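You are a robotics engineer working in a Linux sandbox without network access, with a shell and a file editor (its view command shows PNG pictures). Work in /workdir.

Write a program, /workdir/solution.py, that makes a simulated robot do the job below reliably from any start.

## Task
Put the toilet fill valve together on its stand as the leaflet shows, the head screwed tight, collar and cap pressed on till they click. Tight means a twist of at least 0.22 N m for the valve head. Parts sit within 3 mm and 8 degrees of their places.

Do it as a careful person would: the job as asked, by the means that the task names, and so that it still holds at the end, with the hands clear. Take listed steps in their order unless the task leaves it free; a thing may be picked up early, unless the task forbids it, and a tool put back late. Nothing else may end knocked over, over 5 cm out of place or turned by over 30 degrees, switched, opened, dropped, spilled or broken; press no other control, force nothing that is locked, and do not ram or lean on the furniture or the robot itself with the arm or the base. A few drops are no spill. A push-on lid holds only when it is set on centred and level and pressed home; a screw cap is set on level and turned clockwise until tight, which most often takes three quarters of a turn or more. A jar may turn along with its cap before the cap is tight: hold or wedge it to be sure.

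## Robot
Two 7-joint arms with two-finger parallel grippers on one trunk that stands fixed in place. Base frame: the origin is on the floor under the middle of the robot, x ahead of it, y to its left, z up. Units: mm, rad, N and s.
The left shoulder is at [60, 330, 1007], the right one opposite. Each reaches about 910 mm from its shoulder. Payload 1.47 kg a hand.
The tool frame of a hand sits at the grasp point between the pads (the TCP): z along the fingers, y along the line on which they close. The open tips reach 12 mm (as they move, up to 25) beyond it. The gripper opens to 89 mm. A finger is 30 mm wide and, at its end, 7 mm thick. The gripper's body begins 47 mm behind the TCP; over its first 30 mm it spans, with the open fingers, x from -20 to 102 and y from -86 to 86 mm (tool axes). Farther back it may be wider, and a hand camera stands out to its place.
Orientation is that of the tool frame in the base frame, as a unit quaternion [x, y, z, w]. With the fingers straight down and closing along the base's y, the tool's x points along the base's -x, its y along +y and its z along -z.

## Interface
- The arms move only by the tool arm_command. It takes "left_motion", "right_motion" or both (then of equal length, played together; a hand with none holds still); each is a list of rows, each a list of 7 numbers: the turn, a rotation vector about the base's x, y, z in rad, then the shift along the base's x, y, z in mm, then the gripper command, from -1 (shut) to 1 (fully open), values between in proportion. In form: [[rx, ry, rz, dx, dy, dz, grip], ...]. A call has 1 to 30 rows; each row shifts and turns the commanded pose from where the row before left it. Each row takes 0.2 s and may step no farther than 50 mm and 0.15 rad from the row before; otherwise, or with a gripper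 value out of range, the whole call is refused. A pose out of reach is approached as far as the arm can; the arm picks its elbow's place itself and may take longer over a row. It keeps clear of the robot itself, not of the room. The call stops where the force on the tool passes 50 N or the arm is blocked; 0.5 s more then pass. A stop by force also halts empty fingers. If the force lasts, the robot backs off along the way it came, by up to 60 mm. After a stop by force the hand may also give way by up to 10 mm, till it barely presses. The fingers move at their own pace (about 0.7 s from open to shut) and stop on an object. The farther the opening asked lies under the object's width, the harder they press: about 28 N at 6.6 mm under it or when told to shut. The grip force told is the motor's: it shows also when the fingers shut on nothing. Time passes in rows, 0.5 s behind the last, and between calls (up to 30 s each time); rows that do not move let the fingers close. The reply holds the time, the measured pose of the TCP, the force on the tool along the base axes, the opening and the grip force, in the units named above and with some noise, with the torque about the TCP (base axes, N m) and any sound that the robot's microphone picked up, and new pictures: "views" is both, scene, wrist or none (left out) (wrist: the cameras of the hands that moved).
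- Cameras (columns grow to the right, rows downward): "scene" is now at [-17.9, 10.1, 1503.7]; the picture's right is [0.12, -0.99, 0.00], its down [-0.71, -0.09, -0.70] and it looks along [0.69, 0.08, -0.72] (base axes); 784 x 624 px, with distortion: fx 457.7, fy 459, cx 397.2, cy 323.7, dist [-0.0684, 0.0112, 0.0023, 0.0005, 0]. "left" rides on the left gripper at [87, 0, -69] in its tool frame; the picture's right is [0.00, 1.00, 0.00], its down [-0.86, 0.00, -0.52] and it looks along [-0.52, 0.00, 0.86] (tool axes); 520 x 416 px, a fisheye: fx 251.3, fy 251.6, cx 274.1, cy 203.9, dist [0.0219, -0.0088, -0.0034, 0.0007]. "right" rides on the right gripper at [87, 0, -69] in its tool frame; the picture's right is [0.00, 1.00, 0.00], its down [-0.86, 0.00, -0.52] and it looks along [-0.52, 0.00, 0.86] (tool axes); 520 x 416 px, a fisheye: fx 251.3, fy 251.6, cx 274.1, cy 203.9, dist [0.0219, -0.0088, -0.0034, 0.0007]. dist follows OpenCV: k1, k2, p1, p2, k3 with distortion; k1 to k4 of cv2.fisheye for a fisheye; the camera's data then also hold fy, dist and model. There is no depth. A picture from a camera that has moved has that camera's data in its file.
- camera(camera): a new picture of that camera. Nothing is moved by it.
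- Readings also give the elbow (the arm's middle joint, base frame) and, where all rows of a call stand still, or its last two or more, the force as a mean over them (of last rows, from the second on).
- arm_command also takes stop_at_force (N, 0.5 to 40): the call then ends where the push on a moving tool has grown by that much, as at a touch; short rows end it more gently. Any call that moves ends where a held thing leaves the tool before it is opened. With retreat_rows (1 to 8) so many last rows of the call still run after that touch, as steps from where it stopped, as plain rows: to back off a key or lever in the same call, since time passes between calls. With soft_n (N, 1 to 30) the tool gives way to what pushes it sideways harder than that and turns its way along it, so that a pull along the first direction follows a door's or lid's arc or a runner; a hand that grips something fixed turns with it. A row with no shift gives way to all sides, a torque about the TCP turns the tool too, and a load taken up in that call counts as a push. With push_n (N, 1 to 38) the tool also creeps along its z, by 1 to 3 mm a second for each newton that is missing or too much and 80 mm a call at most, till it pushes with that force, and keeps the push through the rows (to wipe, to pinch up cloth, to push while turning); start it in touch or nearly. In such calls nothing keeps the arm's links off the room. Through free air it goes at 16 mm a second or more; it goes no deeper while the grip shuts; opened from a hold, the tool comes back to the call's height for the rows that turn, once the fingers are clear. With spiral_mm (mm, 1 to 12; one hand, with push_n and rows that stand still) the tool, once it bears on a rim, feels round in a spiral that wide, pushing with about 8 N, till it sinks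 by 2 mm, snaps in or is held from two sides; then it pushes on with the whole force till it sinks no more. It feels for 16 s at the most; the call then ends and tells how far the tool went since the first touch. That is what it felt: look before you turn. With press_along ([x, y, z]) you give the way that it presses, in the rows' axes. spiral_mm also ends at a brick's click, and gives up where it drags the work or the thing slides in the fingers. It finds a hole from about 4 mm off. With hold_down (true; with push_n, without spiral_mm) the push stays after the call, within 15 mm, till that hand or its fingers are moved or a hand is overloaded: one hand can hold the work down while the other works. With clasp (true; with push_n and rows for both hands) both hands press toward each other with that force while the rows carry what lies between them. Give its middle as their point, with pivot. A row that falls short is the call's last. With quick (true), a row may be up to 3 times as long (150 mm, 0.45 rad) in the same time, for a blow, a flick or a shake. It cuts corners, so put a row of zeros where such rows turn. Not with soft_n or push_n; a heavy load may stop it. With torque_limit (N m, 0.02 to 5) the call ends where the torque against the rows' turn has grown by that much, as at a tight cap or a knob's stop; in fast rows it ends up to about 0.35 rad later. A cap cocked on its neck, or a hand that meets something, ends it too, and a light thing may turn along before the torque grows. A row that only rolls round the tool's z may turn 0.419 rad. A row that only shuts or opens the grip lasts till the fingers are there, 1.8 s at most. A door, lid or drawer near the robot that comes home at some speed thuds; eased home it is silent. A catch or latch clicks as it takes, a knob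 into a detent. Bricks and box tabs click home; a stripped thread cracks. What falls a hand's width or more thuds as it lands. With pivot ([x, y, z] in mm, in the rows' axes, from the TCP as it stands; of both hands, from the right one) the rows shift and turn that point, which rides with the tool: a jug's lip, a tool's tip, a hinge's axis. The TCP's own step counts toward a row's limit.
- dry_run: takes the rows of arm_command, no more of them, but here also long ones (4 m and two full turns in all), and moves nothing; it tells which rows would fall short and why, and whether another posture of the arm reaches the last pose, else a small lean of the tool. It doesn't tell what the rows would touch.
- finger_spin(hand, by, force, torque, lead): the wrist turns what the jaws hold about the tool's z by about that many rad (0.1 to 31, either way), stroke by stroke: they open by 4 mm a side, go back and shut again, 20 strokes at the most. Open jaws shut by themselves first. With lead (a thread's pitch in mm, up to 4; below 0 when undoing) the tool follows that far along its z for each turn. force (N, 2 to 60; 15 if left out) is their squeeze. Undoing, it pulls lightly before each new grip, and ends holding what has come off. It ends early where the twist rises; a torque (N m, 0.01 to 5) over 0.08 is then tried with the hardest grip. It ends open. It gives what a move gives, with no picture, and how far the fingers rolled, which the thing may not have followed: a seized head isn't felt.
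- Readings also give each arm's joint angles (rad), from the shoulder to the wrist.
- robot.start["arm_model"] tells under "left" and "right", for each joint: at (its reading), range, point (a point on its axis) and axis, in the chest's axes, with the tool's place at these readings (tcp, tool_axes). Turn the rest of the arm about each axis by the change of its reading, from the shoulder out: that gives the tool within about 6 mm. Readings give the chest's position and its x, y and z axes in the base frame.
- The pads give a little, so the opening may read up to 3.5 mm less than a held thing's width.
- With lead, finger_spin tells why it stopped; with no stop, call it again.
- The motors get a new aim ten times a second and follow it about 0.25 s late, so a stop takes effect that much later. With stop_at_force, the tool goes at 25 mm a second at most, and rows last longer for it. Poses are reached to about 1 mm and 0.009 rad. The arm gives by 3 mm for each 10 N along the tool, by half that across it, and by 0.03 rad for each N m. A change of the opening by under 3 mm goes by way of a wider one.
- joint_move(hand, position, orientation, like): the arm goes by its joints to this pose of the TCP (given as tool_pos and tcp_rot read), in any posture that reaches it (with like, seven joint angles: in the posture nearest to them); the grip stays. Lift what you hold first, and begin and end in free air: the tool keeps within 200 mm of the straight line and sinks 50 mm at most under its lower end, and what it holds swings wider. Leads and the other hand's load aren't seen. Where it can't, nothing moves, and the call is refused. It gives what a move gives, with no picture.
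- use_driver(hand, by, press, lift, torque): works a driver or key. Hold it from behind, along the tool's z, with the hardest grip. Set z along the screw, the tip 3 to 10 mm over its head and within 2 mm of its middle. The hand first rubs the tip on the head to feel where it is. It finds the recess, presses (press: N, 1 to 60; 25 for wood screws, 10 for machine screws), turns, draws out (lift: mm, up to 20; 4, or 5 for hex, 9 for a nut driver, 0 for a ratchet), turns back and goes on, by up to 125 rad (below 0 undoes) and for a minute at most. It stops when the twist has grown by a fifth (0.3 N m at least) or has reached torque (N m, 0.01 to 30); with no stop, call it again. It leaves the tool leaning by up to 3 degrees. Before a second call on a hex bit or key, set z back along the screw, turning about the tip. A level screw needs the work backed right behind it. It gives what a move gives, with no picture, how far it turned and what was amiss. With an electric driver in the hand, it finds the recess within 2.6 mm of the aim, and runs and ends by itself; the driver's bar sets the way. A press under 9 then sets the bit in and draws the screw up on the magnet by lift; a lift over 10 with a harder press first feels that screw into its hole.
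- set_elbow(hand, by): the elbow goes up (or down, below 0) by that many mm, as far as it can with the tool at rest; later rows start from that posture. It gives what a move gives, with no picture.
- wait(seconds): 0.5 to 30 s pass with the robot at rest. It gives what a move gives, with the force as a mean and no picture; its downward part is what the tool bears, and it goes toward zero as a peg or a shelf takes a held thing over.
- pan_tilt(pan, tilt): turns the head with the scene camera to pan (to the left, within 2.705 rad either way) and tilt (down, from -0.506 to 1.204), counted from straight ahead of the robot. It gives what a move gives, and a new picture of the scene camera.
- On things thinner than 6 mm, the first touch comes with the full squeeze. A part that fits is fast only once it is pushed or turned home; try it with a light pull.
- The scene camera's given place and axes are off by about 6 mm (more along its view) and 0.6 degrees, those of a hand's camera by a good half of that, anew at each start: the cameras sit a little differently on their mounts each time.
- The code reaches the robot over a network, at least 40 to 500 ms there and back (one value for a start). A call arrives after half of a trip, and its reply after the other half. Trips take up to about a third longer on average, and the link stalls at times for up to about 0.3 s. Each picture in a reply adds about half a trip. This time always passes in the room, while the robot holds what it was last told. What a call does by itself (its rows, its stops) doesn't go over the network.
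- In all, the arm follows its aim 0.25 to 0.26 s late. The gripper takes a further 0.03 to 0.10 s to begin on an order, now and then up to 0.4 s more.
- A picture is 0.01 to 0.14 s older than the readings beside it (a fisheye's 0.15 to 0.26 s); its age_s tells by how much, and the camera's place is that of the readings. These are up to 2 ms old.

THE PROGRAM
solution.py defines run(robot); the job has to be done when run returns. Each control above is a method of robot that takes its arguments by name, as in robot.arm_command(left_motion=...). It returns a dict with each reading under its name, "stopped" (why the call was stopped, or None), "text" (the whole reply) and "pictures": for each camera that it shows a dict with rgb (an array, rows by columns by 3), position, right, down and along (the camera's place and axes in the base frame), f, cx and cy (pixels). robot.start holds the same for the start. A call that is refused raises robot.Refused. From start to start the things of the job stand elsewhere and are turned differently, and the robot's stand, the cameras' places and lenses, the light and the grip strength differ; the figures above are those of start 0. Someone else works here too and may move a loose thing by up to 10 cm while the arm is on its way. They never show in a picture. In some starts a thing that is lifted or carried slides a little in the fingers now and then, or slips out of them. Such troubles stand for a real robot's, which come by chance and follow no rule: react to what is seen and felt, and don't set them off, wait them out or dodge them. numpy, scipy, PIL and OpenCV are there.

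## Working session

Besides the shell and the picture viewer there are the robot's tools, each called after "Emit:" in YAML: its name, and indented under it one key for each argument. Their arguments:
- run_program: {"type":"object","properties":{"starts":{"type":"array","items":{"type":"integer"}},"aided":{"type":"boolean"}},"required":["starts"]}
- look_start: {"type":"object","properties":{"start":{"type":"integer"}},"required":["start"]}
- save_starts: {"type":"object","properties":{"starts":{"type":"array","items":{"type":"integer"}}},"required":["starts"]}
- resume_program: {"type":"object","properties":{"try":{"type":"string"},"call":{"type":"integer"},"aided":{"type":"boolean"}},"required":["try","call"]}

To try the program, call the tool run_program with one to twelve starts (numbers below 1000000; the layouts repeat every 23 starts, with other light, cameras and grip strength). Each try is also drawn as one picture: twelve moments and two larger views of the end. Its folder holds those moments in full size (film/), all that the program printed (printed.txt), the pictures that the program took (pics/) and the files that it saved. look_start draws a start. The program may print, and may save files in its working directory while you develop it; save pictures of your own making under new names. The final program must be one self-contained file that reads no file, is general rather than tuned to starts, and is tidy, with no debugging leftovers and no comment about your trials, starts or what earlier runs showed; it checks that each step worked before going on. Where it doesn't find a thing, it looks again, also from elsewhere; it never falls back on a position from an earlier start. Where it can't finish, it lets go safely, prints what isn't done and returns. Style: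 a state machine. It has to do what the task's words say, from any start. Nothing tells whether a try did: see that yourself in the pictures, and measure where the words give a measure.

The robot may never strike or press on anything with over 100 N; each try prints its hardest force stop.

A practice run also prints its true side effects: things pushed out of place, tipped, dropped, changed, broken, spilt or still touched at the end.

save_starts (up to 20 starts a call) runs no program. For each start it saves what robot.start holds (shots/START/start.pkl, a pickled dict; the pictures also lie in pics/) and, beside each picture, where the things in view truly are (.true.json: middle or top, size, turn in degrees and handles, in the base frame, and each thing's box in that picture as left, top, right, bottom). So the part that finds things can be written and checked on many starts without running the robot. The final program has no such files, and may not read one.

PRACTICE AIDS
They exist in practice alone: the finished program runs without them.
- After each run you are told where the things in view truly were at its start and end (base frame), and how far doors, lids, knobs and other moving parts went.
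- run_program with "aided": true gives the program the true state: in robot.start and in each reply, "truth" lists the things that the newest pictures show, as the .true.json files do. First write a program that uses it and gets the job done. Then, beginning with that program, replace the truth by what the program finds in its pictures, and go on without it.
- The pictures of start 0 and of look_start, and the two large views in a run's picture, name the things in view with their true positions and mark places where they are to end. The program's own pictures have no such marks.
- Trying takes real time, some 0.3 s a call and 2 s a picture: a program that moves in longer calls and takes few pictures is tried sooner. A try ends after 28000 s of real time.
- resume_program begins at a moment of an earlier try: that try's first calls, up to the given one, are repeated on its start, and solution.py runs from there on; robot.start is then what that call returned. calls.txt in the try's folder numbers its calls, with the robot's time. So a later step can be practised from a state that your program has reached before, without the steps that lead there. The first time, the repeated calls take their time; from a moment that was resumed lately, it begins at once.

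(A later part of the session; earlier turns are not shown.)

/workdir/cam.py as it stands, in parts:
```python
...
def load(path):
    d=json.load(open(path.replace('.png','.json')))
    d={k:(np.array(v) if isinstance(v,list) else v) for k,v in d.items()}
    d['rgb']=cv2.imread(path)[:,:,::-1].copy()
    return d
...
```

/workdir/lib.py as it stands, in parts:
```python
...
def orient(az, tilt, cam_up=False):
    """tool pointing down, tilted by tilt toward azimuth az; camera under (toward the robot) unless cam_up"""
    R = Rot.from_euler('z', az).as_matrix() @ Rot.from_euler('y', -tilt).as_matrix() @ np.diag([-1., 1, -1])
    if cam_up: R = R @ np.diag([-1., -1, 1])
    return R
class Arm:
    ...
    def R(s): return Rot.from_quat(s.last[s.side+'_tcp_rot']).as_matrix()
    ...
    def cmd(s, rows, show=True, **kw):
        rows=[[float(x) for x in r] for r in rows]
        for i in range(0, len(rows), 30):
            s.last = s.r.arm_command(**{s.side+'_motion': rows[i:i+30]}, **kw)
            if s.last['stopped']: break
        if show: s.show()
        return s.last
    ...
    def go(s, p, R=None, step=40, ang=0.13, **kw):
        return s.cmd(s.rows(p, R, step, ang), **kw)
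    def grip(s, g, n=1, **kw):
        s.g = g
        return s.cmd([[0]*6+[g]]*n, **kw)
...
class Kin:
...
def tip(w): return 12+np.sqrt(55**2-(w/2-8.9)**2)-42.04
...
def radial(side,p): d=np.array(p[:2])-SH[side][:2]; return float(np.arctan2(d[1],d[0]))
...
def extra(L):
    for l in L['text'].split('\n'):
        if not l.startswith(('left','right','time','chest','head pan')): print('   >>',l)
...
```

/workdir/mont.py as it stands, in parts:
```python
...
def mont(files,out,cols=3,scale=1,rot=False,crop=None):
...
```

```bash
cd /workdir; ls; cat lib.py; cat cam.py; cat mont.py; cat last.sh; ls runs
```

```text
__pycache__
cam.py
last.sh
lib.py
m.png
m2.png
mont.py
pics
runs
shots
solution.py
start0
import numpy as np, cv2, pickle
from scipy.spatial.transform import Rotation as Rot
def orient(az, tilt, cam_up=False):
    """tool pointing down, tilted by tilt toward azimuth az; camera under (toward the robot) unless cam_up"""
    R = Rot.from_euler('z', az).as_matrix() @ Rot.from_euler('y', -tilt).as_matrix() @ np.diag([-1., 1, -1])
    if cam_up: R = R @ np.diag([-1., -1, 1])
    return R
class Arm:
    def __init__(s, robot, side):
        s.r, s.side, s.last, s.g = robot, side, robot.start, 1.0
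    @property
    def p(s): return np.array(s.last[s.side+'_tool_pos'])
    @property
    def R(s): return Rot.from_quat(s.last[s.side+'_tcp_rot']).as_matrix()
    @property
    def w(s): return s.last[s.side+'_grip_width']
    def rows(s, p, R, step=40, ang=0.13):
        d = np.array(p, float) - s.p
        w = Rot.from_matrix(R @ s.R.T).as_rotvec() if R is not None else np.zeros(3)
        n = int(max(1, np.ceil(np.linalg.norm(d)/step), np.ceil(np.linalg.norm(w)/ang)))
        return [[*(w/n), *(d/n), s.g] for _ in range(n)]
    def cmd(s, rows, show=True, **kw):
        rows=[[float(x) for x in r] for r in rows]
        for i in range(0, len(rows), 30):
            s.last = s.r.arm_command(**{s.side+'_motion': rows[i:i+30]}, **kw)
            if s.last['stopped']: break
        if show: s.show()
        return s.last
    def show(s):
        L=s.last
        print(f"t={L['time']} {s.side} p={L[s.side+'_tool_pos']} q={L[s.side+'_tcp_rot']} F={L[s.side+'_force']} T={L[s.side+'_wrist_torque']} w={s.w} gf={L[s.side+'_gripper_force']} j={L[s.side+'_joint angles']} stop={L['stopped']}", {k:v for k,v in L.items() if 'sound' in k})
    def go(s, p, R=None, step=40, ang=0.13, **kw):
        return s.cmd(s.rows(p, R, step, ang), **kw)
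    def grip(s, g, n=1, **kw):
        s.g = g
        return s.cmd([[0]*6+[g]]*n, **kw)
    def pic(s):
        r = s.r.camera(camera=s.side)
        return r['pictures'][s.side]
CAM=np.array([87.,0,-69]); AX=np.array([-0.5179,0,0.8554])
def view_pose(target, R, dist):
    return np.array(target,float) - R@(CAM+AX*dist)

def rodr(a,t):
    K=np.array([[0,-a[2],a[1]],[a[2],0,-a[0]],[-a[1],a[0],0]])
    return np.eye(3)+np.sin(t)*K+(1-np.cos(t))*K@K
class Kin:
    def __init__(s,start,side):
        m=start['arm_model'][side]; s.at=np.array(m['at']); s.rng=np.array(m['range'])
        o=np.array(start['chest position'])
        s.pt=np.array(m['point'])+o; s.ax=np.array(m['axis']); s.ax/=np.linalg.norm(s.ax,axis=1)[:,None]
        s.tcp=np.array(m['tcp'])+o; s.R0=np.array(m['tool_axes']).T
    def fk(s,q):
        R=np.eye(3); t=np.zeros(3); P=[];A=[]
        for i in range(7):
            P.append(R@s.pt[i]+t); A.append(R@s.ax[i])
            Ri=rodr(s.ax[i],q[i]-s.at[i]); t=t+R@(s.pt[i]-Ri@s.pt[i]); R=R@Ri
        return R@s.tcp+t,R@s.R0,np.array(P),np.array(A)
    def ik(s,p,R,q0,j3=0.):
        q=np.array(q0,float); q[2]=j3; idx=[0,1,3,4,5,6]
        for it in range(100):
            t,Rc,P,A=s.fk(q)
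            e=np.r_[(np.array(p)-t)/300,Rot.from_matrix(R@Rc.T).as_rotvec()]
            if np.linalg.norm(e)<1e-4: return q
            J=np.r_[np.cross(A,t-P).T/300,A.T][:,idx]
            d=J.T@np.linalg.solve(J@J.T+1e-3*np.eye(6),e); d*=min(1,0.3/np.abs(d).max())
            q[idx]+=d; q=np.clip(q,s.rng[:,0],s.rng[:,1])
        return None

SH={'left':np.array([60,330,1007.]),'right':np.array([60,-330,1007.])}
def tip(w): return 12+np.sqrt(55**2-(w/2-8.9)**2)-42.04
def gcmd(w): return float(np.clip(w/44.5-1,-1,1))
def radial(side,p): d=np.array(p[:2])-SH[side][:2]; return float(np.arctan2(d[1],d[0]))
def jmove(A,p,R,K):
    sg=1 if A.side=='right' else -1
    q=K.ik(p,R,[sg*radial(A.side,p),0.5,0,1.6,0,0.5,0])
    print('jmove like',np.round(q,2))
    A.last=A.r.joint_move(hand=A.side,position=[float(x) for x in p],orientation=[float(x) for x in Rot.from_matrix(R).as_quat()],like=[float(x) for x in q])
    A.show()
def truth(A,name,cam=None):
    r=A.r.camera(camera=cam or A.side)
    for t in r['truth']:
        if t['name']==name:
            print(t); return np.array(t['centre'])
    print('not seen',name)
def extra(L):
    for l in L['text'].split('\n'):
        if not l.startswith(('left','right','time','chest','head pan')): print('   >>',l)
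def pickplace(A,K,name,p,w,th,zlow,off,ztop,zend,force=6,daz=0,release=True,paz=0):
    """zlow: height of the finger corner over the table; ztop: where part's foot meets the rim; zend: foot's final height"""
    az=radial(A.side,p)+daz; R=orient(az,th,True); u=np.array([np.cos(az),np.sin(az),0])
    h=zlow+tip(w)*np.cos(th)+15*np.sin(th)
    jmove(A,np.r_[p[:2],1000]-u*off,R,K)
    A.g=gcmd(w+20)
    A.go(np.r_[p[:2],740+h+50]-u*off,R)
    p=truth(A,name)
    g=np.r_[p[:2],740+h]-u*off
    A.go(g+[0,0,25],R)
    A.go(g,R,step=5,stop_at_force=5); extra(A.last)
    A.grip(-1,views='wrist')
    print('grasp at',A.p-g)
    A.go(g+[0,0,50],R,views='wrist')
    A.go(g+[0,0,ztop-740+40],R)
    s=truth(A,'valve stand')
    if s is None: s=truth(A,'valve stand','scene')
    az=radial(A.side,s)+paz; R=orient(az,th,True); u=np.array([np.cos(az),np.sin(az),0])
    A.go(np.r_[s[:2],ztop+h+25]-u*off,R)
    s=truth(A,'valve stand')
    c=np.array([t for t in A.r.camera(camera=A.side)['truth'] if t['name']==name][0]['centre'])
    t=np.r_[(A.p+s-c)[:2],ztop+h]
    A.go(t+[0,0,5],R,views='wrist')
    A.go(np.r_[t[:2],zend+h-6],R,step=5,stop_at_force=force,views='wrist'); extra(A.last)
    print('foot at',A.p[2]-h,[t for t in A.last['truth'] if t['name']==name])
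    if release:
        A.grip(gcmd(w+20),views='wrist'); extra(A.last)
        A.go(A.p-u*60+[0,0,20],R,views='wrist')
        print([t for t in A.last['truth'] if t['name']==name])
        A.go(np.r_[A.p[:2],1000],R)
import numpy as np, json, cv2
def load(path):
    d=json.load(open(path.replace('.png','.json')))
    d={k:(np.array(v) if isinstance(v,list) else v) for k,v in d.items()}
    d['rgb']=cv2.imread(path)[:,:,::-1].copy()
    return d
def project(c,P):
    P=np.asarray(P,float)-c['position']
    x,y,z=P@c['right'],P@c['down'],P@c['along']
    k=c['dist']
    if c['model']=='fisheye':
        r=np.hypot(x,y); t=np.arctan2(r,z); t2=t*t
        s=t*(1+t2*(k[0]+t2*(k[1]+t2*(k[2]+t2*k[3]))))/np.maximum(r,1e-9)
        u,v=x*s,y*s
    else:
        x,y=x/z,y/z; r2=x*x+y*y; s=1+r2*(k[0]+r2*(k[1]+r2*k[4]))
        u=x*s+2*k[2]*x*y+k[3]*(r2+2*x*x); v=y*s+k[2]*(r2+2*y*y)+2*k[3]*x*y
    return np.stack([c['f']*u+c['cx'],c['fy']*v+c['cy']],-1)
def circle(c,r,n=72):
    a=np.linspace(0,2*np.pi,n,endpoint=False)
    return np.array(c,float)+np.stack([r*np.cos(a),r*np.sin(a),0*a],-1)
def rays(c,uv):
    uv=np.asarray(uv,float).reshape(-1,1,2)
    K=np.array([[c['f'],0,c['cx']],[0,c['fy'],c['cy']],[0,0,1.]])
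    if c['model']=='fisheye':
        d=(uv[:,0]-[c['cx'],c['cy']])/[c['f'],c['fy']]; td=np.hypot(*d.T); t=td.copy(); k=c['dist']
        for _ in range(8):
            t2=t*t; t=td/(1+t2*(k[0]+t2*(k[1]+t2*(k[2]+t2*k[3]))))
        s=np.sin(t)/np.maximum(td,1e-9); v=np.c_[d*s[:,None],np.cos(t)]
    else:
        n=cv2.undistortPoints(uv,K,np.asarray(c['dist'],float))[:,0]; v=np.c_[n,np.ones(len(n))]
        v/=np.linalg.norm(v,axis=1)[:,None]
    return v@np.array([c['right'],c['down'],c['along']])
def onplane(c,uv,z):
    r=rays(c,uv); return c['position']+r*((z-c['position'][2])/r[:,2])[:,None]
import sys
from PIL import Image
def mont(files,out,cols=3,scale=1,rot=False,crop=None):
    ims=[Image.open(f).convert('RGB') for f in files]
    if crop: ims=[i.crop(crop) for i in ims]
    if rot: ims=[i.rotate(180) for i in ims]
    ims=[i.resize((int(i.width*scale),int(i.height*scale)),Image.LANCZOS) for i in ims]
    w=max(i.width for i in ims);h=max(i.height for i in ims)
    W=Image.new('RGB',(w*cols,h*((len(ims)+cols-1)//cols)))
    for k,i in enumerate(ims): W.paste(i,((k%cols)*w,(k//cols)*h))
    W.save(out)
cat $(ls -d runs/* | tail -1)/printed.txt | sed 's/ q=\[[^]]*\]//; s/the force on the tool changed.*//; s/ stop=None {}//' | cut -c1-${1:-220}
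002_start1
004_start3
005_start3
006_start2
007_start2
008_start2
009_start2
010_start2
011_start2
012_start2
013_start2
```

```bash
cd /workdir; cat solution.py; cat runs/013_start2/printed.txt | tail -60; tail -20 runs/013_start2/calls.txt
```

```text
import sys; sys.path.insert(0,'/workdir')
from lib import *
def run(robot):
    A=Arm(robot,'right'); A.g=-1
    def d():
        T={t['name']:t for t in robot.camera(camera='right')['truth']}
        print(T['valve cap']); 
        return np.array(T['valve stand']['centre'][:2])-T['valve cap']['centre'][:2]
    e=d(); print(e)
    A.cmd([[0,0,0,*e,-20,-1]]); 
    e=d(); print(e)
    A.cmd([[0,0,0,*e,-12,-1]]); 
    e=d(); print(e)
    for i in range(22):
        A.cmd([[0,0,0,0,0,-1.5,-1],[0,0,0,0,0,0,-1],[0,0,0,0,0,0,-1]]); extra(A.last)
        if 'heard' in A.last['text']: break
    print(A.last.keys(), {k:v for k,v in A.last.items() if 'heard' in k})
    d()
    A.grip(1)
    A.cmd([[0,0,0,-10,-7,10,1]]*6,views='both'); print(A.last['truth'])
{'name': 'valve cap', 'centre': [703.0, 111.0, 972.0], 'size': [48.0, 48.0, 28.0], 'yaw': 144.0, 'tilt': 0, 'foot_top_z': [958.0, 987.0]}
[2. 5.]
t=316.6 right p=[702.8, 114.4, 973.7] q=[0.859, 0.266, 0.417, -0.13] F=[0.4, -0.1, 0.5] T=[0.02, 0.06, -0.01] w=47.5 gf=28.0 j=[0.581, 0.651, 0.019, 1.557, -0.084, 0.03, 0.073] stop=None {}
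{'name': 'valve cap', 'centre': [706.0, 117.0, 951.0], 'size': [48.0, 48.0, 28.0], 'yaw': 144.0, 'tilt': 0, 'foot_top_z': [936.0, 965.0]}
[-1. -1.]
t=318.5 right p=[701.8, 114.9, 962.8] q=[0.86, 0.266, 0.416, -0.131] F=[-0.9, -0.1, -0.1] T=[-0.01, 0.0, 0.04] w=47.5 gf=27.8 j=[0.586, 0.665, 0.016, 1.566, -0.084, 0.01, 0.077] stop=None {}
{'name': 'valve cap', 'centre': [706.0, 118.0, 942.0], 'size': [48.0, 48.0, 28.0], 'yaw': 144.0, 'tilt': 0, 'foot_top_z': [928.0, 956.0]}
[-1. -2.]
t=320.1 right p=[701.6, 116.0, 962.0] q=[0.86, 0.266, 0.416, -0.13] F=[0.0, -0.5, 0.2] T=[0.03, 0.01, 0.0] w=47.5 gf=27.9 j=[0.59, 0.668, 0.012, 1.564, -0.084, 0.009, 0.079] stop=None {}
t=321.4 right p=[701.3, 116.8, 960.6] q=[0.86, 0.266, 0.416, -0.13] F=[-0.2, 0.2, -0.8] T=[0.01, 0.01, -0.04] w=47.5 gf=28.1 j=[0.592, 0.672, 0.01, 1.562, -0.084, 0.007, 0.08] stop=None {}
t=322.7 right p=[702.4, 117.4, 960.6] q=[0.859, 0.266, 0.417, -0.13] F=[-0.4, -0.6, 2.4] T=[-0.06, -0.02, 0.01] w=47.5 gf=27.7 j=[0.593, 0.675, 0.009, 1.557, -0.084, 0.005, 0.08] stop=None {}
t=324.0 right p=[702.4, 117.4, 960.6] q=[0.859, 0.266, 0.417, -0.13] F=[-0.2, -0.4, 3.2] T=[-0.08, 0.02, -0.03] w=47.5 gf=28.2 j=[0.595, 0.675, 0.007, 1.557, -0.086, 0.005, 0.08] stop=None {}
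t=325.4 right p=[702.4, 117.3, 960.6] q=[0.859, 0.267, 0.417, -0.131] F=[-0.4, 0.4, 4.0] T=[-0.02, -0.01, -0.01] w=47.5 gf=28.2 j=[0.592, 0.675, 0.01, 1.559, -0.086, 0.002, 0.079] stop=None {}
t=326.7 right p=[702.5, 117.3, 960.5] q=[0.858, 0.267, 0.418, -0.131] F=[-0.3, -0.4, 6.3] T=[-0.11, -0.02, 0.0] w=47.5 gf=28.2 j=[0.593, 0.675, 0.009, 1.559, -0.086, -0.002, 0.08] stop=None {}
t=328.0 right p=[702.7, 117.5, 960.3] q=[0.858, 0.266, 0.419, -0.13] F=[-0.7, 0.3, 6.9] T=[-0.08, 0.03, 0.0] w=47.5 gf=28.2 j=[0.595, 0.677, 0.007, 1.559, -0.086, -0.003, 0.08] stop=None {}
t=329.3 right p=[702.9, 117.6, 960.0] q=[0.858, 0.266, 0.421, -0.13] F=[-1.4, -1.2, 7.9] T=[-0.12, 0.0, 0.0] w=47.5 gf=27.6 j=[0.599, 0.681, 0.002, 1.557, -0.086, -0.007, 0.082] stop=None {}
t=330.6 right p=[703.2, 117.8, 959.9] q=[0.858, 0.266, 0.421, -0.129] F=[-2.2, -1.5, 9.7] T=[-0.19, -0.01, -0.03] w=47.5 gf=27.8 j=[0.6, 0.682, -0.002, 1.555, -0.086, -0.007, 0.084] stop=None {}
t=331.9 right p=[703.2, 117.8, 959.9] q=[0.856, 0.266, 0.423, -0.131] F=[0.4, 0.8, 9.7] T=[-0.12, -0.03, 0.02] w=47.5 gf=27.8 j=[0.597, 0.682, 0.003, 1.557, -0.086, -0.012, 0.082] stop=None {}
t=333.2 right p=[703.2, 117.9, 959.9] q=[0.856, 0.266, 0.423, -0.131] F=[-1.4, -0.9, 10.7] T=[-0.12, -0.03, 0.0] w=47.5 gf=27.4 j=[0.599, 0.682, 0.002, 1.559, -0.086, -0.016, 0.082] stop=None {}
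t=334.5 right p=[704.0, 118.3, 959.3] q=[0.855, 0.267, 0.424, -0.13] F=[-1.7, -1.1, 13.2] T=[-0.21, -0.05, -0.01] w=47.5 gf=27.3 j=[0.6, 0.686, -0.002, 1.555, -0.086, -0.017, 0.082] stop=None {}
t=335.8 right p=[704.0, 118.4, 959.2] q=[0.855, 0.267, 0.426, -0.131] F=[-0.3, -0.2, 13.9] T=[-0.17, -0.13, 0.02] w=47.5 gf=28.0 j=[0.602, 0.686, -0.003, 1.557, -0.086, -0.026, 0.084] stop=None {}
t=337.1 right p=[704.0, 118.5, 959.2] q=[0.854, 0.266, 0.427, -0.13] F=[0.5, -0.6, 15.6] T=[-0.19, -0.07, -0.01] w=47.5 gf=27.5 j=[0.604, 0.686, -0.005, 1.557, -0.086, -0.026, 0.084] stop=None {}
t=338.4 right p=[704.1, 118.6, 959.1] q=[0.854, 0.266, 0.427, -0.13] F=[-0.3, -0.9, 15.6] T=[-0.19, -0.11, -0.03] w=47.5 gf=27.7 j=[0.604, 0.688, -0.005, 1.557, -0.086, -0.028, 0.084] stop=None {}
t=339.8 right p=[704.3, 118.8, 958.8] q=[0.853, 0.267, 0.429, -0.132] F=[0.8, 2.1, 16.2] T=[-0.14, -0.12, 0.02] w=47.5 gf=27.5 j=[0.602, 0.689, -0.003, 1.559, -0.087, -0.035, 0.082] stop=None {}
t=341.1 right p=[704.3, 118.6, 958.3] q=[0.853, 0.267, 0.429, -0.133] F=[0.6, 1.4, 17.0] T=[-0.17, -0.12, 0.01] w=47.5 gf=27.2 j=[0.6, 0.691, -0.002, 1.559, -0.087, -0.038, 0.082] stop=None {}
t=342.4 right p=[704.8, 119.5, 957.6] q=[0.852, 0.267, 0.43, -0.132] F=[1.7, 0.8, 17.7] T=[-0.18, -0.22, 0.05] w=47.5 gf=27.2 j=[0.602, 0.695, -0.003, 1.557, -0.087, -0.044, 0.082] stop=None {}
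t=343.7 right p=[705.4, 118.8, 956.5] q=[0.852, 0.266, 0.43, -0.132] F=[3.6, 2.2, 17.4] T=[-0.16, -0.13, 0.02] w=47.5 gf=27.3 j=[0.6, 0.696, -0.003, 1.557, -0.086, -0.045, 0.082] stop=None {}
t=345.0 right p=[705.9, 116.5, 951.7] q=[0.852, 0.263, 0.431, -0.135] F=[1.0, -0.5, 16.1] T=[0.14, -0.17, 0.0] w=47.3 gf=27.0 j=[0.593, 0.702, 0.002, 1.564, -0.084, -0.061, 0.082] stop=None {}
t=346.3 right p=[705.7, 116.5, 951.6] q=[0.853, 0.263, 0.43, -0.135] F=[-0.4, -2.3, 16.5] T=[0.14, -0.13, -0.07] w=47.3 gf=26.8 j=[0.593, 0.702, 0.002, 1.564, -0.084, -0.061, 0.084] stop=None {}
t=347.6 right p=[705.7, 116.4, 951.5] q=[0.853, 0.262, 0.431, -0.135] F=[-1.4, -2.2, 18.8] T=[0.12, -0.12, -0.08] w=47.3 gf=27.3 j=[0.595, 0.702, 0.0, 1.566, -0.084, -0.065, 0.084] stop=None {}
dict_keys(['stopped', 'text', 'time', 'left_tool_pos', 'left_tcp_rot', 'left_force', 'left_mean force', 'left_wrist_torque', 'left_grip_width', 'left_gripper_force', 'left_joint angles', 'left_elbow', 'right_tool_pos', 'right_tcp_rot', 'right_force', 'right_mean force', 'right_wrist_torque', 'right_grip_width', 'right_gripper_force', 'right_joint angles', 'right_elbow', "right joints allow a turn about the tool's z of", 'chest position', 'chest axes', 'head pan, tilt', 'truth', 'pictures']) {}
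{'name': 'valve cap', 'centre': [709.0, 119.0, 935.0], 'size': [48.0, 48.0, 28.0], 'yaw': 141.0, 'tilt': 16, 'foot_top_z': [913.0, 956.0]}
t=350.0 right p=[705.0, 116.1, 951.3] q=[0.853, 0.262, 0.431, -0.135] F=[-0.1, -1.0, -0.2] T=[0.0, 0.0, 0.01] w=88.8 gf=0.1 j=[0.595, 0.698, 0.0, 1.573, -0.084, -0.066, 0.084] stop=None {}
t=351.9 right p=[641.4, 74.9, 989.7] q=[0.859, 0.268, 0.415, -0.133] F=[0.5, -0.4, -0.9] T=[0.01, -0.02, -0.03] w=88.8 gf=0.1 j=[0.572, 0.4, 0.026, 1.909, -0.089, -0.07, 0.079] stop=None {}
[{'name': 'valve stand', 'centre': [705.0, 116.0, 822.0], 'size': [116.0, 116.0, 165.0], 'yaw': -54.0, 'tilt': 0, 'foot_top_z': [740.0, 905.0]}, {'name': 'cone washer', 'centre': [705.0, 116.0, 767.0], 'size': [44.0, 44.0, 14.0], 'yaw': -84.0, 'tilt': 0, 'foot_top_z': [760.0, 774.0]}, {'name': 'float cup', 'centre': [705.0, 117.0, 816.0], 'size': [55.0, 55.0, 50.0], 'yaw': 28.0, 'tilt': 0, 'foot_top_z': [791.0, 841.0]}, {'name': 'valve seal', 'centre': [705.0, 116.0, 928.0], 'size': [28.0, 28.0, 17.0], 'yaw': -84.0, 'tilt': 0, 'foot_top_z': [920.0, 937.0]}, {'name': 'lock collar', 'centre': [705.0, 116.0, 783.0], 'size': [40.0, 40.0, 16.0], 'yaw': 153.0, 'tilt': 0, 'foot_top_z': [775.0, 791.0]}, {'name': 'valve head', 'centre': [705.0, 116.0, 909.0], 'size': [47.0, 47.0, 34.0], 'yaw': 134.0, 'tilt': 0, 'foot_top_z': [892.0, 926.0]}, {'name': 'valve cap', 'centre': [705.0, 116.0, 931.0], 'size': [48.0, 48.0, 28.0], 'yaw': 141.0, 'tilt': 0, 'foot_top_z': [917.0, 945.0]}, {'name': 'filter holder', 'centre': [595.0, -65.0, 748.0], 'size': [44.0, 44.0, 17.0], 'yaw': -90.0, 'tilt': 0, 'foot_top_z': [740.0, 757.0]}, {'name': 'leaflet', 'centre': [884.0, 321.0, 873.0], 'size': [420.0, 193.0, 265.0], 'yaw': -93.0, 'tilt': 0, 'foot_top_z': [740.0, 1005.0]}]
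233 326.7 s arm_command
234 328.0 s arm_command
235 329.3 s arm_command
236 330.6 s arm_command
237 331.9 s arm_command
238 333.2 s arm_command
239 334.5 s arm_command
240 335.8 s arm_command
241 337.1 s arm_command
242 338.4 s arm_command
243 339.8 s arm_command
244 341.1 s arm_command
245 342.4 s arm_command
246 343.7 s arm_command
247 345.0 s arm_command
248 346.3 s arm_command
249 347.6 s arm_command
250 347.8 s camera
251 350.0 s arm_command
252 351.9 s arm_command
```

View /workdir/start0/pics/000_scene.png

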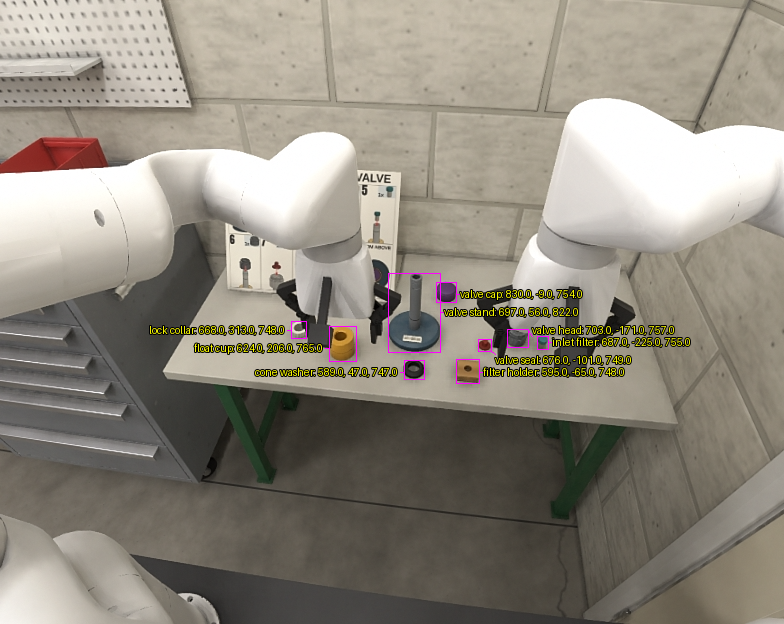

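View /workdir/runs/013_start2/film.png

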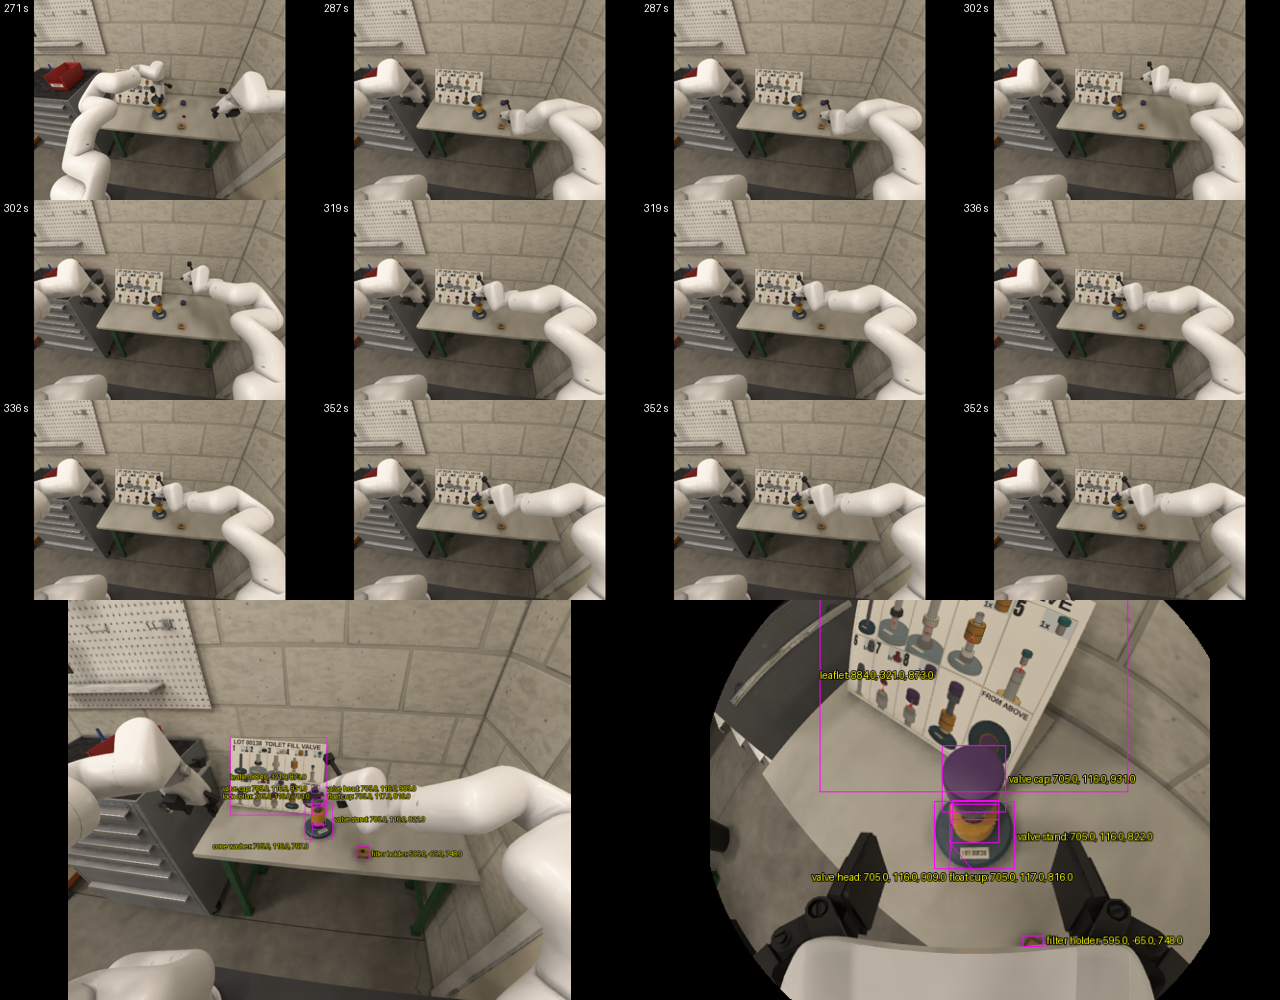

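```bash
cd /workdir; ls shots/0 shots/0/pics; cat shots/0/pics/*scene.true.json; ls runs/013_start2/pics | tail -20; ls runs/010_start2/pics | wc -l
```

```text
shots/0:
pics
start.pkl

shots/0/pics:
000_left.json
000_left.png
000_left.true.json
000_right.json
000_right.png
000_right.true.json
000_scene.json
000_scene.png
000_scene.true.json
{"time_s": 0.0, "things": [{"name": "valve stand", "centre": [697.0, 56.0, 822.0], "size": [116.0, 116.0, 165.0], "yaw": -92.0, "tilt": 0, "foot_top_z": [740.0, 905.0], "box": [388, 273, 440, 352]}, {"name": "cone washer", "centre": [589.0, 47.0, 747.0], "size": [44.0, 44.0, 14.0], "yaw": -15.0, "tilt": 0, "foot_top_z": [740.0, 754.0], "box": [404, 360, 424, 379]}, {"name": "float cup", "centre": [624.0, 206.0, 765.0], "size": [55.0, 55.0, 50.0], "yaw": -72.0, "tilt": 0, "foot_top_z": [740.0, 790.0], "box": [329, 326, 356, 361]}, {"name": "inlet filter", "centre": [687.0, -225.0, 755.0], "size": [21.0, 21.0, 29.0], "yaw": 175.0, "tilt": 0, "foot_top_z": [740.0, 769.0], "box": [537, 336, 548, 349]}, {"name": "valve seal", "centre": [676.0, -101.0, 749.0], "size": [28.0, 28.0, 17.0], "yaw": -119.0, "tilt": 0, "foot_top_z": [740.0, 757.0], "box": [478, 339, 491, 351]}, {"name": "lock collar", "centre": [668.0, 313.0, 748.0], "size": [40.0, 40.0, 16.0], "yaw": -157.0, "tilt": 0, "foot_top_z": [740.0, 756.0], "box": [291, 321, 306, 338]}, {"name": "valve head", "centre": [703.0, -171.0, 757.0], "size": [47.0, 47.0, 34.0], "yaw": -6.0, "tilt": 0, "foot_top_z": [740.0, 774.0], "box": [507, 329, 528, 347]}, {"name": "valve cap", "centre": [830.0, -9.0, 754.0], "size": [48.0, 48.0, 28.0], "yaw": 2.0, "tilt": 0, "foot_top_z": [740.0, 768.0], "box": [436, 282, 456, 302]}, {"name": "filter holder", "centre": [595.0, -65.0, 748.0], "size": [44.0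, 44.0, 17.0], "yaw": -90.0, "tilt": 0, "foot_top_z": [740.0, 757.0], "box": [456, 359, 479, 383]}]}268_right.json
268_right.png
270_right.json
270_right.png
273_right.json
273_right.png
297_right.json
297_right.png
299_right.json
299_right.png
299_scene.json
299_scene.png
4
```

```bash
cd /workdir; cat > solution.py <<'EOF'
import sys; sys.path.insert(0,'/workdir')
from lib import *
def run(robot):
    A=Arm(robot,'right'); A.g=-1
    K=Kin(pickle.load(open('/workdir/shots/2/start.pkl','rb')),'right')
    s=np.array([705,116.])
    az=radial('right',s); th=0.6; R=orient(az,th,True); u=np.array([np.cos(az),np.sin(az),0])
    A.grip(-1)
    # closed finger tips: 25 beyond the TCP
    tipv=R@np.array([0,0,tip(0)])
    low=tip(0)*np.cos(th)+15*np.sin(th)
    print(tip(0),low)
    corner=R@np.array([-15,0,tip(0)]); print(corner)
    g=np.r_[s,945]-corner
    A.go(g+[0,0,30],R,views='both')
    A.go(g+[0,0,4],R)
    for i in range(30):
        A.cmd([[0,0,0,0,0,-1.5,-1],[0,0,0,0,0,0,-1],[0,0,0,0,0,0,-1]]); extra(A.last)
        if 'heard' in A.last['text'] or A.last['right_force'][2]>38: break
    print([t for t in robot.camera(camera='right')['truth'] if t['name']=='valve cap'])
    A.cmd([[0,0,0,-10,-7,20,-1]]*3,views='both'); print(A.last['truth'])
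EOF
```

```text
(no output)
```

Emit:
resume_program:
  try: "runs/013_start2"
  call: 252
  aided: true

```text
start 2: the program ran to its end; ended at 375 s after 17 calls; force stops 0; side effects: none; picture: runs/014_start2/film.png
truly, at the start (base frame, mm): valve stand middle [702.0, 113.0, 822.0], turned -1.0 degrees; cone washer middle [706.0, 323.0, 747.0], turned -12.0 degrees; float cup middle [582.0, 18.0, 765.0], turned 82.0 degrees; inlet filter middle [559.0, 99.0, 755.0], turned -14.0 degrees; valve seal middle [701.0, -86.0, 749.0], turned -101.0 degrees; lock collar middle [618.0, 297.0, 748.0], turned -138.0 degrees; valve head middle [616.0, -201.0, 757.0], turned -174.0 degrees; valve cap middle [856.0, -80.0, 754.0], turned 126.0 degrees; filter holder middle [595.0, -65.0, 748.0], turned -90.0 degrees
truly, at the end (base frame, mm): valve stand middle [705.0, 116.0, 822.0], turned -54.0 degrees; cone washer middle [705.0, 116.0, 767.0], turned -84.0 degrees; float cup middle [705.0, 117.0, 816.0], turned 28.0 degrees; valve seal middle [705.0, 116.0, 928.0], turned -84.0 degrees; lock collar middle [705.0, 116.0, 783.0], turned 153.0 degrees; valve head middle [705.0, 116.0, 909.0], turned 134.0 degrees; valve cap middle [705.0, 116.0, 930.0], turned 141.0 degrees; filter holder middle [595.0, -65.0, 748.0], turned -90.0 degrees; leaflet middle [884.0, 321.0, 873.0], turned -93.0 degrees
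0.09] F=[-1.1, -1.5, 7.5] T=[0.0, 0.03, 0.0] w=0.0 gf=22.0 j=[0.559, 0.733, 0.07, 1.227, -0.07, 0.574, 0.035] stop=None {}
t=368.7 right p=[704.9, 116.9, 973.2] q=[0.91, 0.285, 0.287, -0.091] F=[-1.1, -0.3, 9.0] T=[-0.06, 0.04, 0.02] w=0.0 gf=22.0 j=[0.559, 0.733, 0.07, 1.227, -0.07, 0.572, 0.035] stop=None {}
t=370.1 right p=[705.1, 117.0, 973.0] q=[0.91, 0.285, 0.287, -0.091] F=[-1.8, -2.4, 10.1] T=[-0.07, 0.01, -0.05] w=0.0 gf=22.1 j=[0.559, 0.735, 0.07, 1.227, -0.07, 0.572, 0.035] stop=None {}
t=371.4 right p=[704.9, 117.0, 972.8] q=[0.909, 0.285, 0.288, -0.091] F=[-0.4, -2.2, 9.6] T=[-0.04, 0.0, -0.01] w=0.0 gf=21.8 j=[0.559, 0.731, 0.068, 1.232, -0.07, 0.565, 0.037] stop=None {}
t=372.7 right p=[704.3, 116.6, 972.3] q=[0.91, 0.285, 0.288, -0.09] F=[-3.7, -3.9, 12.1] T=[-0.08, 0.06, 0.01] w=0.0 gf=22.3 j=[0.559, 0.73, 0.068, 1.237, -0.072, 0.564, 0.037] stop=None {}
   >> heard: snap
[{'name': 'valve cap', 'centre': [705.0, 116.0, 930.0], 'size': [48.0, 48.0, 28.0], 'yaw': 141.0, 'tilt': 1, 'foot_top_z': [915.0, 944.0]}]
t=375.0 right p=[675.3, 95.9, 1020.0] q=[0.911, 0.286, 0.282, -0.089] F=[0.5, -0.5, 0.4] T=[0.01, 0.02, -0.01] w=0.0 gf=22.3 j=[0.545, 0.553, 0.08, 1.381, -0.061, 0.609, 0.031] stop=None {}
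[{'name': 'valve stand', 'centre': [705.0, 116.0, 822.0], 'size': [116.0, 116.0, 165.0], 'yaw': -54.0, 'tilt': 0, 'foot_top_z': [740.0, 905.0]}, {'name': 'cone washer', 'centre': [705.0, 116.0, 767.0], 'size': [44.0, 44.0, 14.0], 'yaw': -84.0, 'tilt': 0, 'foot_top_z': [760.0, 774.0]}, {'name': 'float cup', 'centre': [705.0, 117.0, 816.0], 'size': [55.0, 55.0, 50.0], 'yaw': 28.0, 'tilt': 0, 'foot_top_z': [791.0, 841.0]}, {'name': 'valve seal', 'centre': [705.0, 116.0, 928.0], 'size': [28.0, 28.0, 17.0], 'yaw': -84.0, 'tilt': 0, 'foot_top_z': [920.0, 937.0]}, {'name': 'lock collar', 'centre': [705.0, 116.0, 783.0], 'size': [40.0, 40.0, 16.0], 'yaw': 153.0, 'tilt': 0, 'foot_top_z': [775.0, 791.0]}, {'name': 'valve head', 'centre': [705.0, 116.0, 909.0], 'size': [47.0, 47.0, 34.0], 'yaw': 134.0, 'tilt': 0, 'foot_top_z': [892.0, 926.0]}, {'name': 'valve cap', 'centre': [705.0, 116.0, 930.0], 'size': [48.0, 48.0, 28.0], 'yaw': 141.0, 'tilt': 0, 'foot_top_z': [916.0, 944.0]}, {'name': 'filter holder', 'centre': [595.0, -65.0, 748.0], 'size': [44.0, 44.0, 17.0], 'yaw': -90.0, 'tilt': 0, 'foot_top_z': [740.0, 757.0]}, {'name': 'leaflet', 'centre': [884.0, 321.0, 873.0], 'size': [420.0, 193.0, 265.0], 'yaw': -93.0, 'tilt': 0, 'foot_top_z': [740.0, 1005.0]}]
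```

```bash
cd /workdir; cat > layouts.py <<'EOF'
import json,glob,pickle,numpy as np
def layout(s):
    T={}
    for f in glob.glob(f'/workdir/shots/{s}/pics/*.true.json'):
        for t in json.load(open(f))['things']: T[t['name']]=t
    return T
names=['valve stand','cone washer','lock collar','float cup','inlet filter','valve head','valve seal','valve cap','filter holder','leaflet']
if __name__=='__main__':
    print(' '*3+''.join(f'{n[-8:]:>12}' for n in names))
    for s in range(23):
        T=layout(s)
        print(f'{s:2} '+''.join((f"{T[n]['centre'][0]:6.0f},{T[n]['centre'][1]:5.0f}" if n in T else ' '*11+'-') for n in names), T.get('leaflet',{}).get('yaw'))
EOF
python layouts.py; python - <<'EOF'
import pickle
d=pickle.load(open('/workdir/shots/0/start.pkl','rb'))
print(d.keys()); print(d['text']); print(d['arm_model']['right'])
EOF
```

```text
       ve stand    e washer    k collar    loat cup    t filter    lve head    lve seal    alve cap    r holder     leaflet
 0    697,   56   589,   47   668,  313   624,  206   687, -225   703, -171   676, -101   830,   -9   595,  -65           - None
 1    724, -128   600,   75   599,  214   709,  205   596,   12   767, -282   652, -313   570, -273   595, -165           - None
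 2    702,  113   706,  323   618,  297   582,   18   559,   99   616, -201   701,  -86   856,  -80   595,  -65           - None
 3    708,  -30   650,  237   601,  -47   656,  120   726,  113   602, -204   574, -297   755, -189   595, -115           - None
 4    698,   82   524,   44   817,    9   576,  141   655,  196   702, -199   710, -128   593, -252   595,  -65           - None
 5    662,  -14   633,  304   560,  -14   658,  145   754,  -69   697, -271   698, -122   637, -189   595, -115           - None
 6    699,  -78   834,  -61   570,  252   685,  187   565,   86   552, -244   588,  -78   737, -359   595, -165           - None
 7    704,   74   597,   47   549,  117   638,  212   669, -170   719, -280   552,  222   876,  -90   595,  -65           - None
 8    699,   62   700,  191   698,  272   736, -115   627,  164   638, -208   594,   26   840, -160   595,  -65           - None
 9    713,   64   603,   94   573,  234   654,  186   546, -171   730,  -58   719, -169   632, -186   595,  -65           - None
10    576, -226   691,  359   579,   47   645,  164   715,  -75   684,   62   538,  -25   815, -102   595,  -65           - None
11    671,  -56   656,  290   612,  192   679,   80   635, -194   556,   -7   771, -107   734, -349   608, -213           - None
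12    670, -154   821, -185   712,   -8   692,   86   689, -425   605,   -5   566, -123   796, -387   595, -265           - None
13    704,  -84   677,  274   604,   59   688,  164   571, -103   658, -247   566,  -16   736, -237   595, -165           - None
14    561, -445   615, -344   695, -216   613, -167   693, -304   370, -562   410, -661   258, -596   410, -431           - None
15    654,   73   701,  333   579,  315   657,  204   690,  -30   665, -131   746,  -49   699, -236   595,  -65           - None
16    701,  -31   817,  -87   671,  186   601,   95   561,  -94   682, -185   685,  107   783, -329   595, -165           - None
17    697,  -15   603,   92   607,  203   730,  127   543,   -1   665, -139   595,   18   815, -257   595, -165           - None
18    706,  126   609,  238   689,  249   734,  -75   660, -116   610, -207   663,    7   584,  112   595,  -65           - None
19    570, -443   649, -324   678, -146   743, -241   292, -554   436, -535   527, -303   443, -665   410, -431           - None
20    682,  -16   617,  143   644,  298   734,  132   584, -320   790, -266   560,   74   680, -191   595, -165           - None
21    698,  -89   717,   97   584,  107   678,  262   746, -213   668, -226   648, -324   688,   18   595, -165           - None
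22    699,   53   639,  164   730,  158   822,  -87   731,  -77   582, -158   610, -247   702, -209   595,  -65           - None
dict_keys(['stopped', 'text', 'time', 'left_tool_pos', 'left_tcp_rot', 'left_force', 'left_wrist_torque', 'left_grip_width', 'left_gripper_force', 'left_joint angles', 'left_elbow', 'right_tool_pos', 'right_tcp_rot', 'right_force', 'right_wrist_torque', 'right_grip_width', 'right_gripper_force', 'right_joint angles', 'right_elbow', 'chest position', 'chest axes', 'head pan, tilt', 'pictures', 'arm_model'])
time: 0.0
left_tool_pos: [440.1, 143.3, 1010.8]
left_tcp_rot: [0.0, 1.0, 0.0, 0.0]
left_force: [-1.1, 1.0, 0.2]
left_wrist_torque: [0.03, 0.0, -0.01]
left_grip_width: 88.6
left_gripper_force: 0.0
left_joint angles: [0.557, -0.18, -0.093, 2.107, -0.017, 1.215, -2.67]
left_elbow: [59.9, 338.0, 1305.2]
right_tool_pos: [371.8, -122.6, 1082.9]
right_tcp_rot: [0.0, 1.0, 0.0, 0.0]
right_force: [-0.5, -0.3, -0.3]
right_wrist_torque: [0.0, -0.03, -0.01]
right_grip_width: 88.6
right_gripper_force: 0.1
right_joint angles: [0.819, -0.358, -0.188, 2.059, -0.066, 1.435, -2.491]
right_elbow: [32.2, -375.6, 1299.1]
chest position: [-0.2, -0.1, 1007.1]
chest axes: [[1.0, 0.0, 0.0], [0.0, 1.0, 0.0], [0.0, 0.0, 1.0]]
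head pan, tilt: [0.12, 0.801]
{'at': [0.81908, -0.35832, -0.18902, 2.05949, -0.06667, 1.43484, -2.49093], 'range': [[-3.05433, 3.05433], [-2.02458, 2.05949], [-3.05433, 3.05433], [-0.05236, 3.15905], [-3.05433, 3.05433], [-1.65806, 3.10669], [-3.05433, 3.05433]], 'point': [[60.0, -330.0, 0.0], [60.0, -330.0, 0.0], [-10.2, -405.1, 274.4], [30.0, -376.5, 292.5], [311.4, -168.7, 322.7], [311.4, -168.7, 322.7], [371.9, -122.6, 225.6]], 'axis': [[0.0, 0.0, 1.0], [-0.7306, 0.6828, 0.0], [-0.2395, -0.2562, 0.9365], [-0.5973, 0.7993, 0.0659], [0.7882, 0.6003, -0.1356], [-0.6059, 0.7956, 0.0], [0.0, 0.0, -1.0]], 'slides': [False, False, False, False, False, False, False], 'tcp': [371.9, -122.7, 75.8], 'tool_axes': [[-1.0, -0.0001, 0.0], [-0.0001, 1.0, 0.0], [0.0, 0.0, -1.0]]}
```

```bash
cd /workdir; python - <<'EOF'
from mont import mont
mont([f'shots/{s}/pics/000_scene.png' for s in (1,3,5,7,11,14,17,19,21)],'m.png',cols=3,scale=0.8)
EOF
```

```text
(no output)
```

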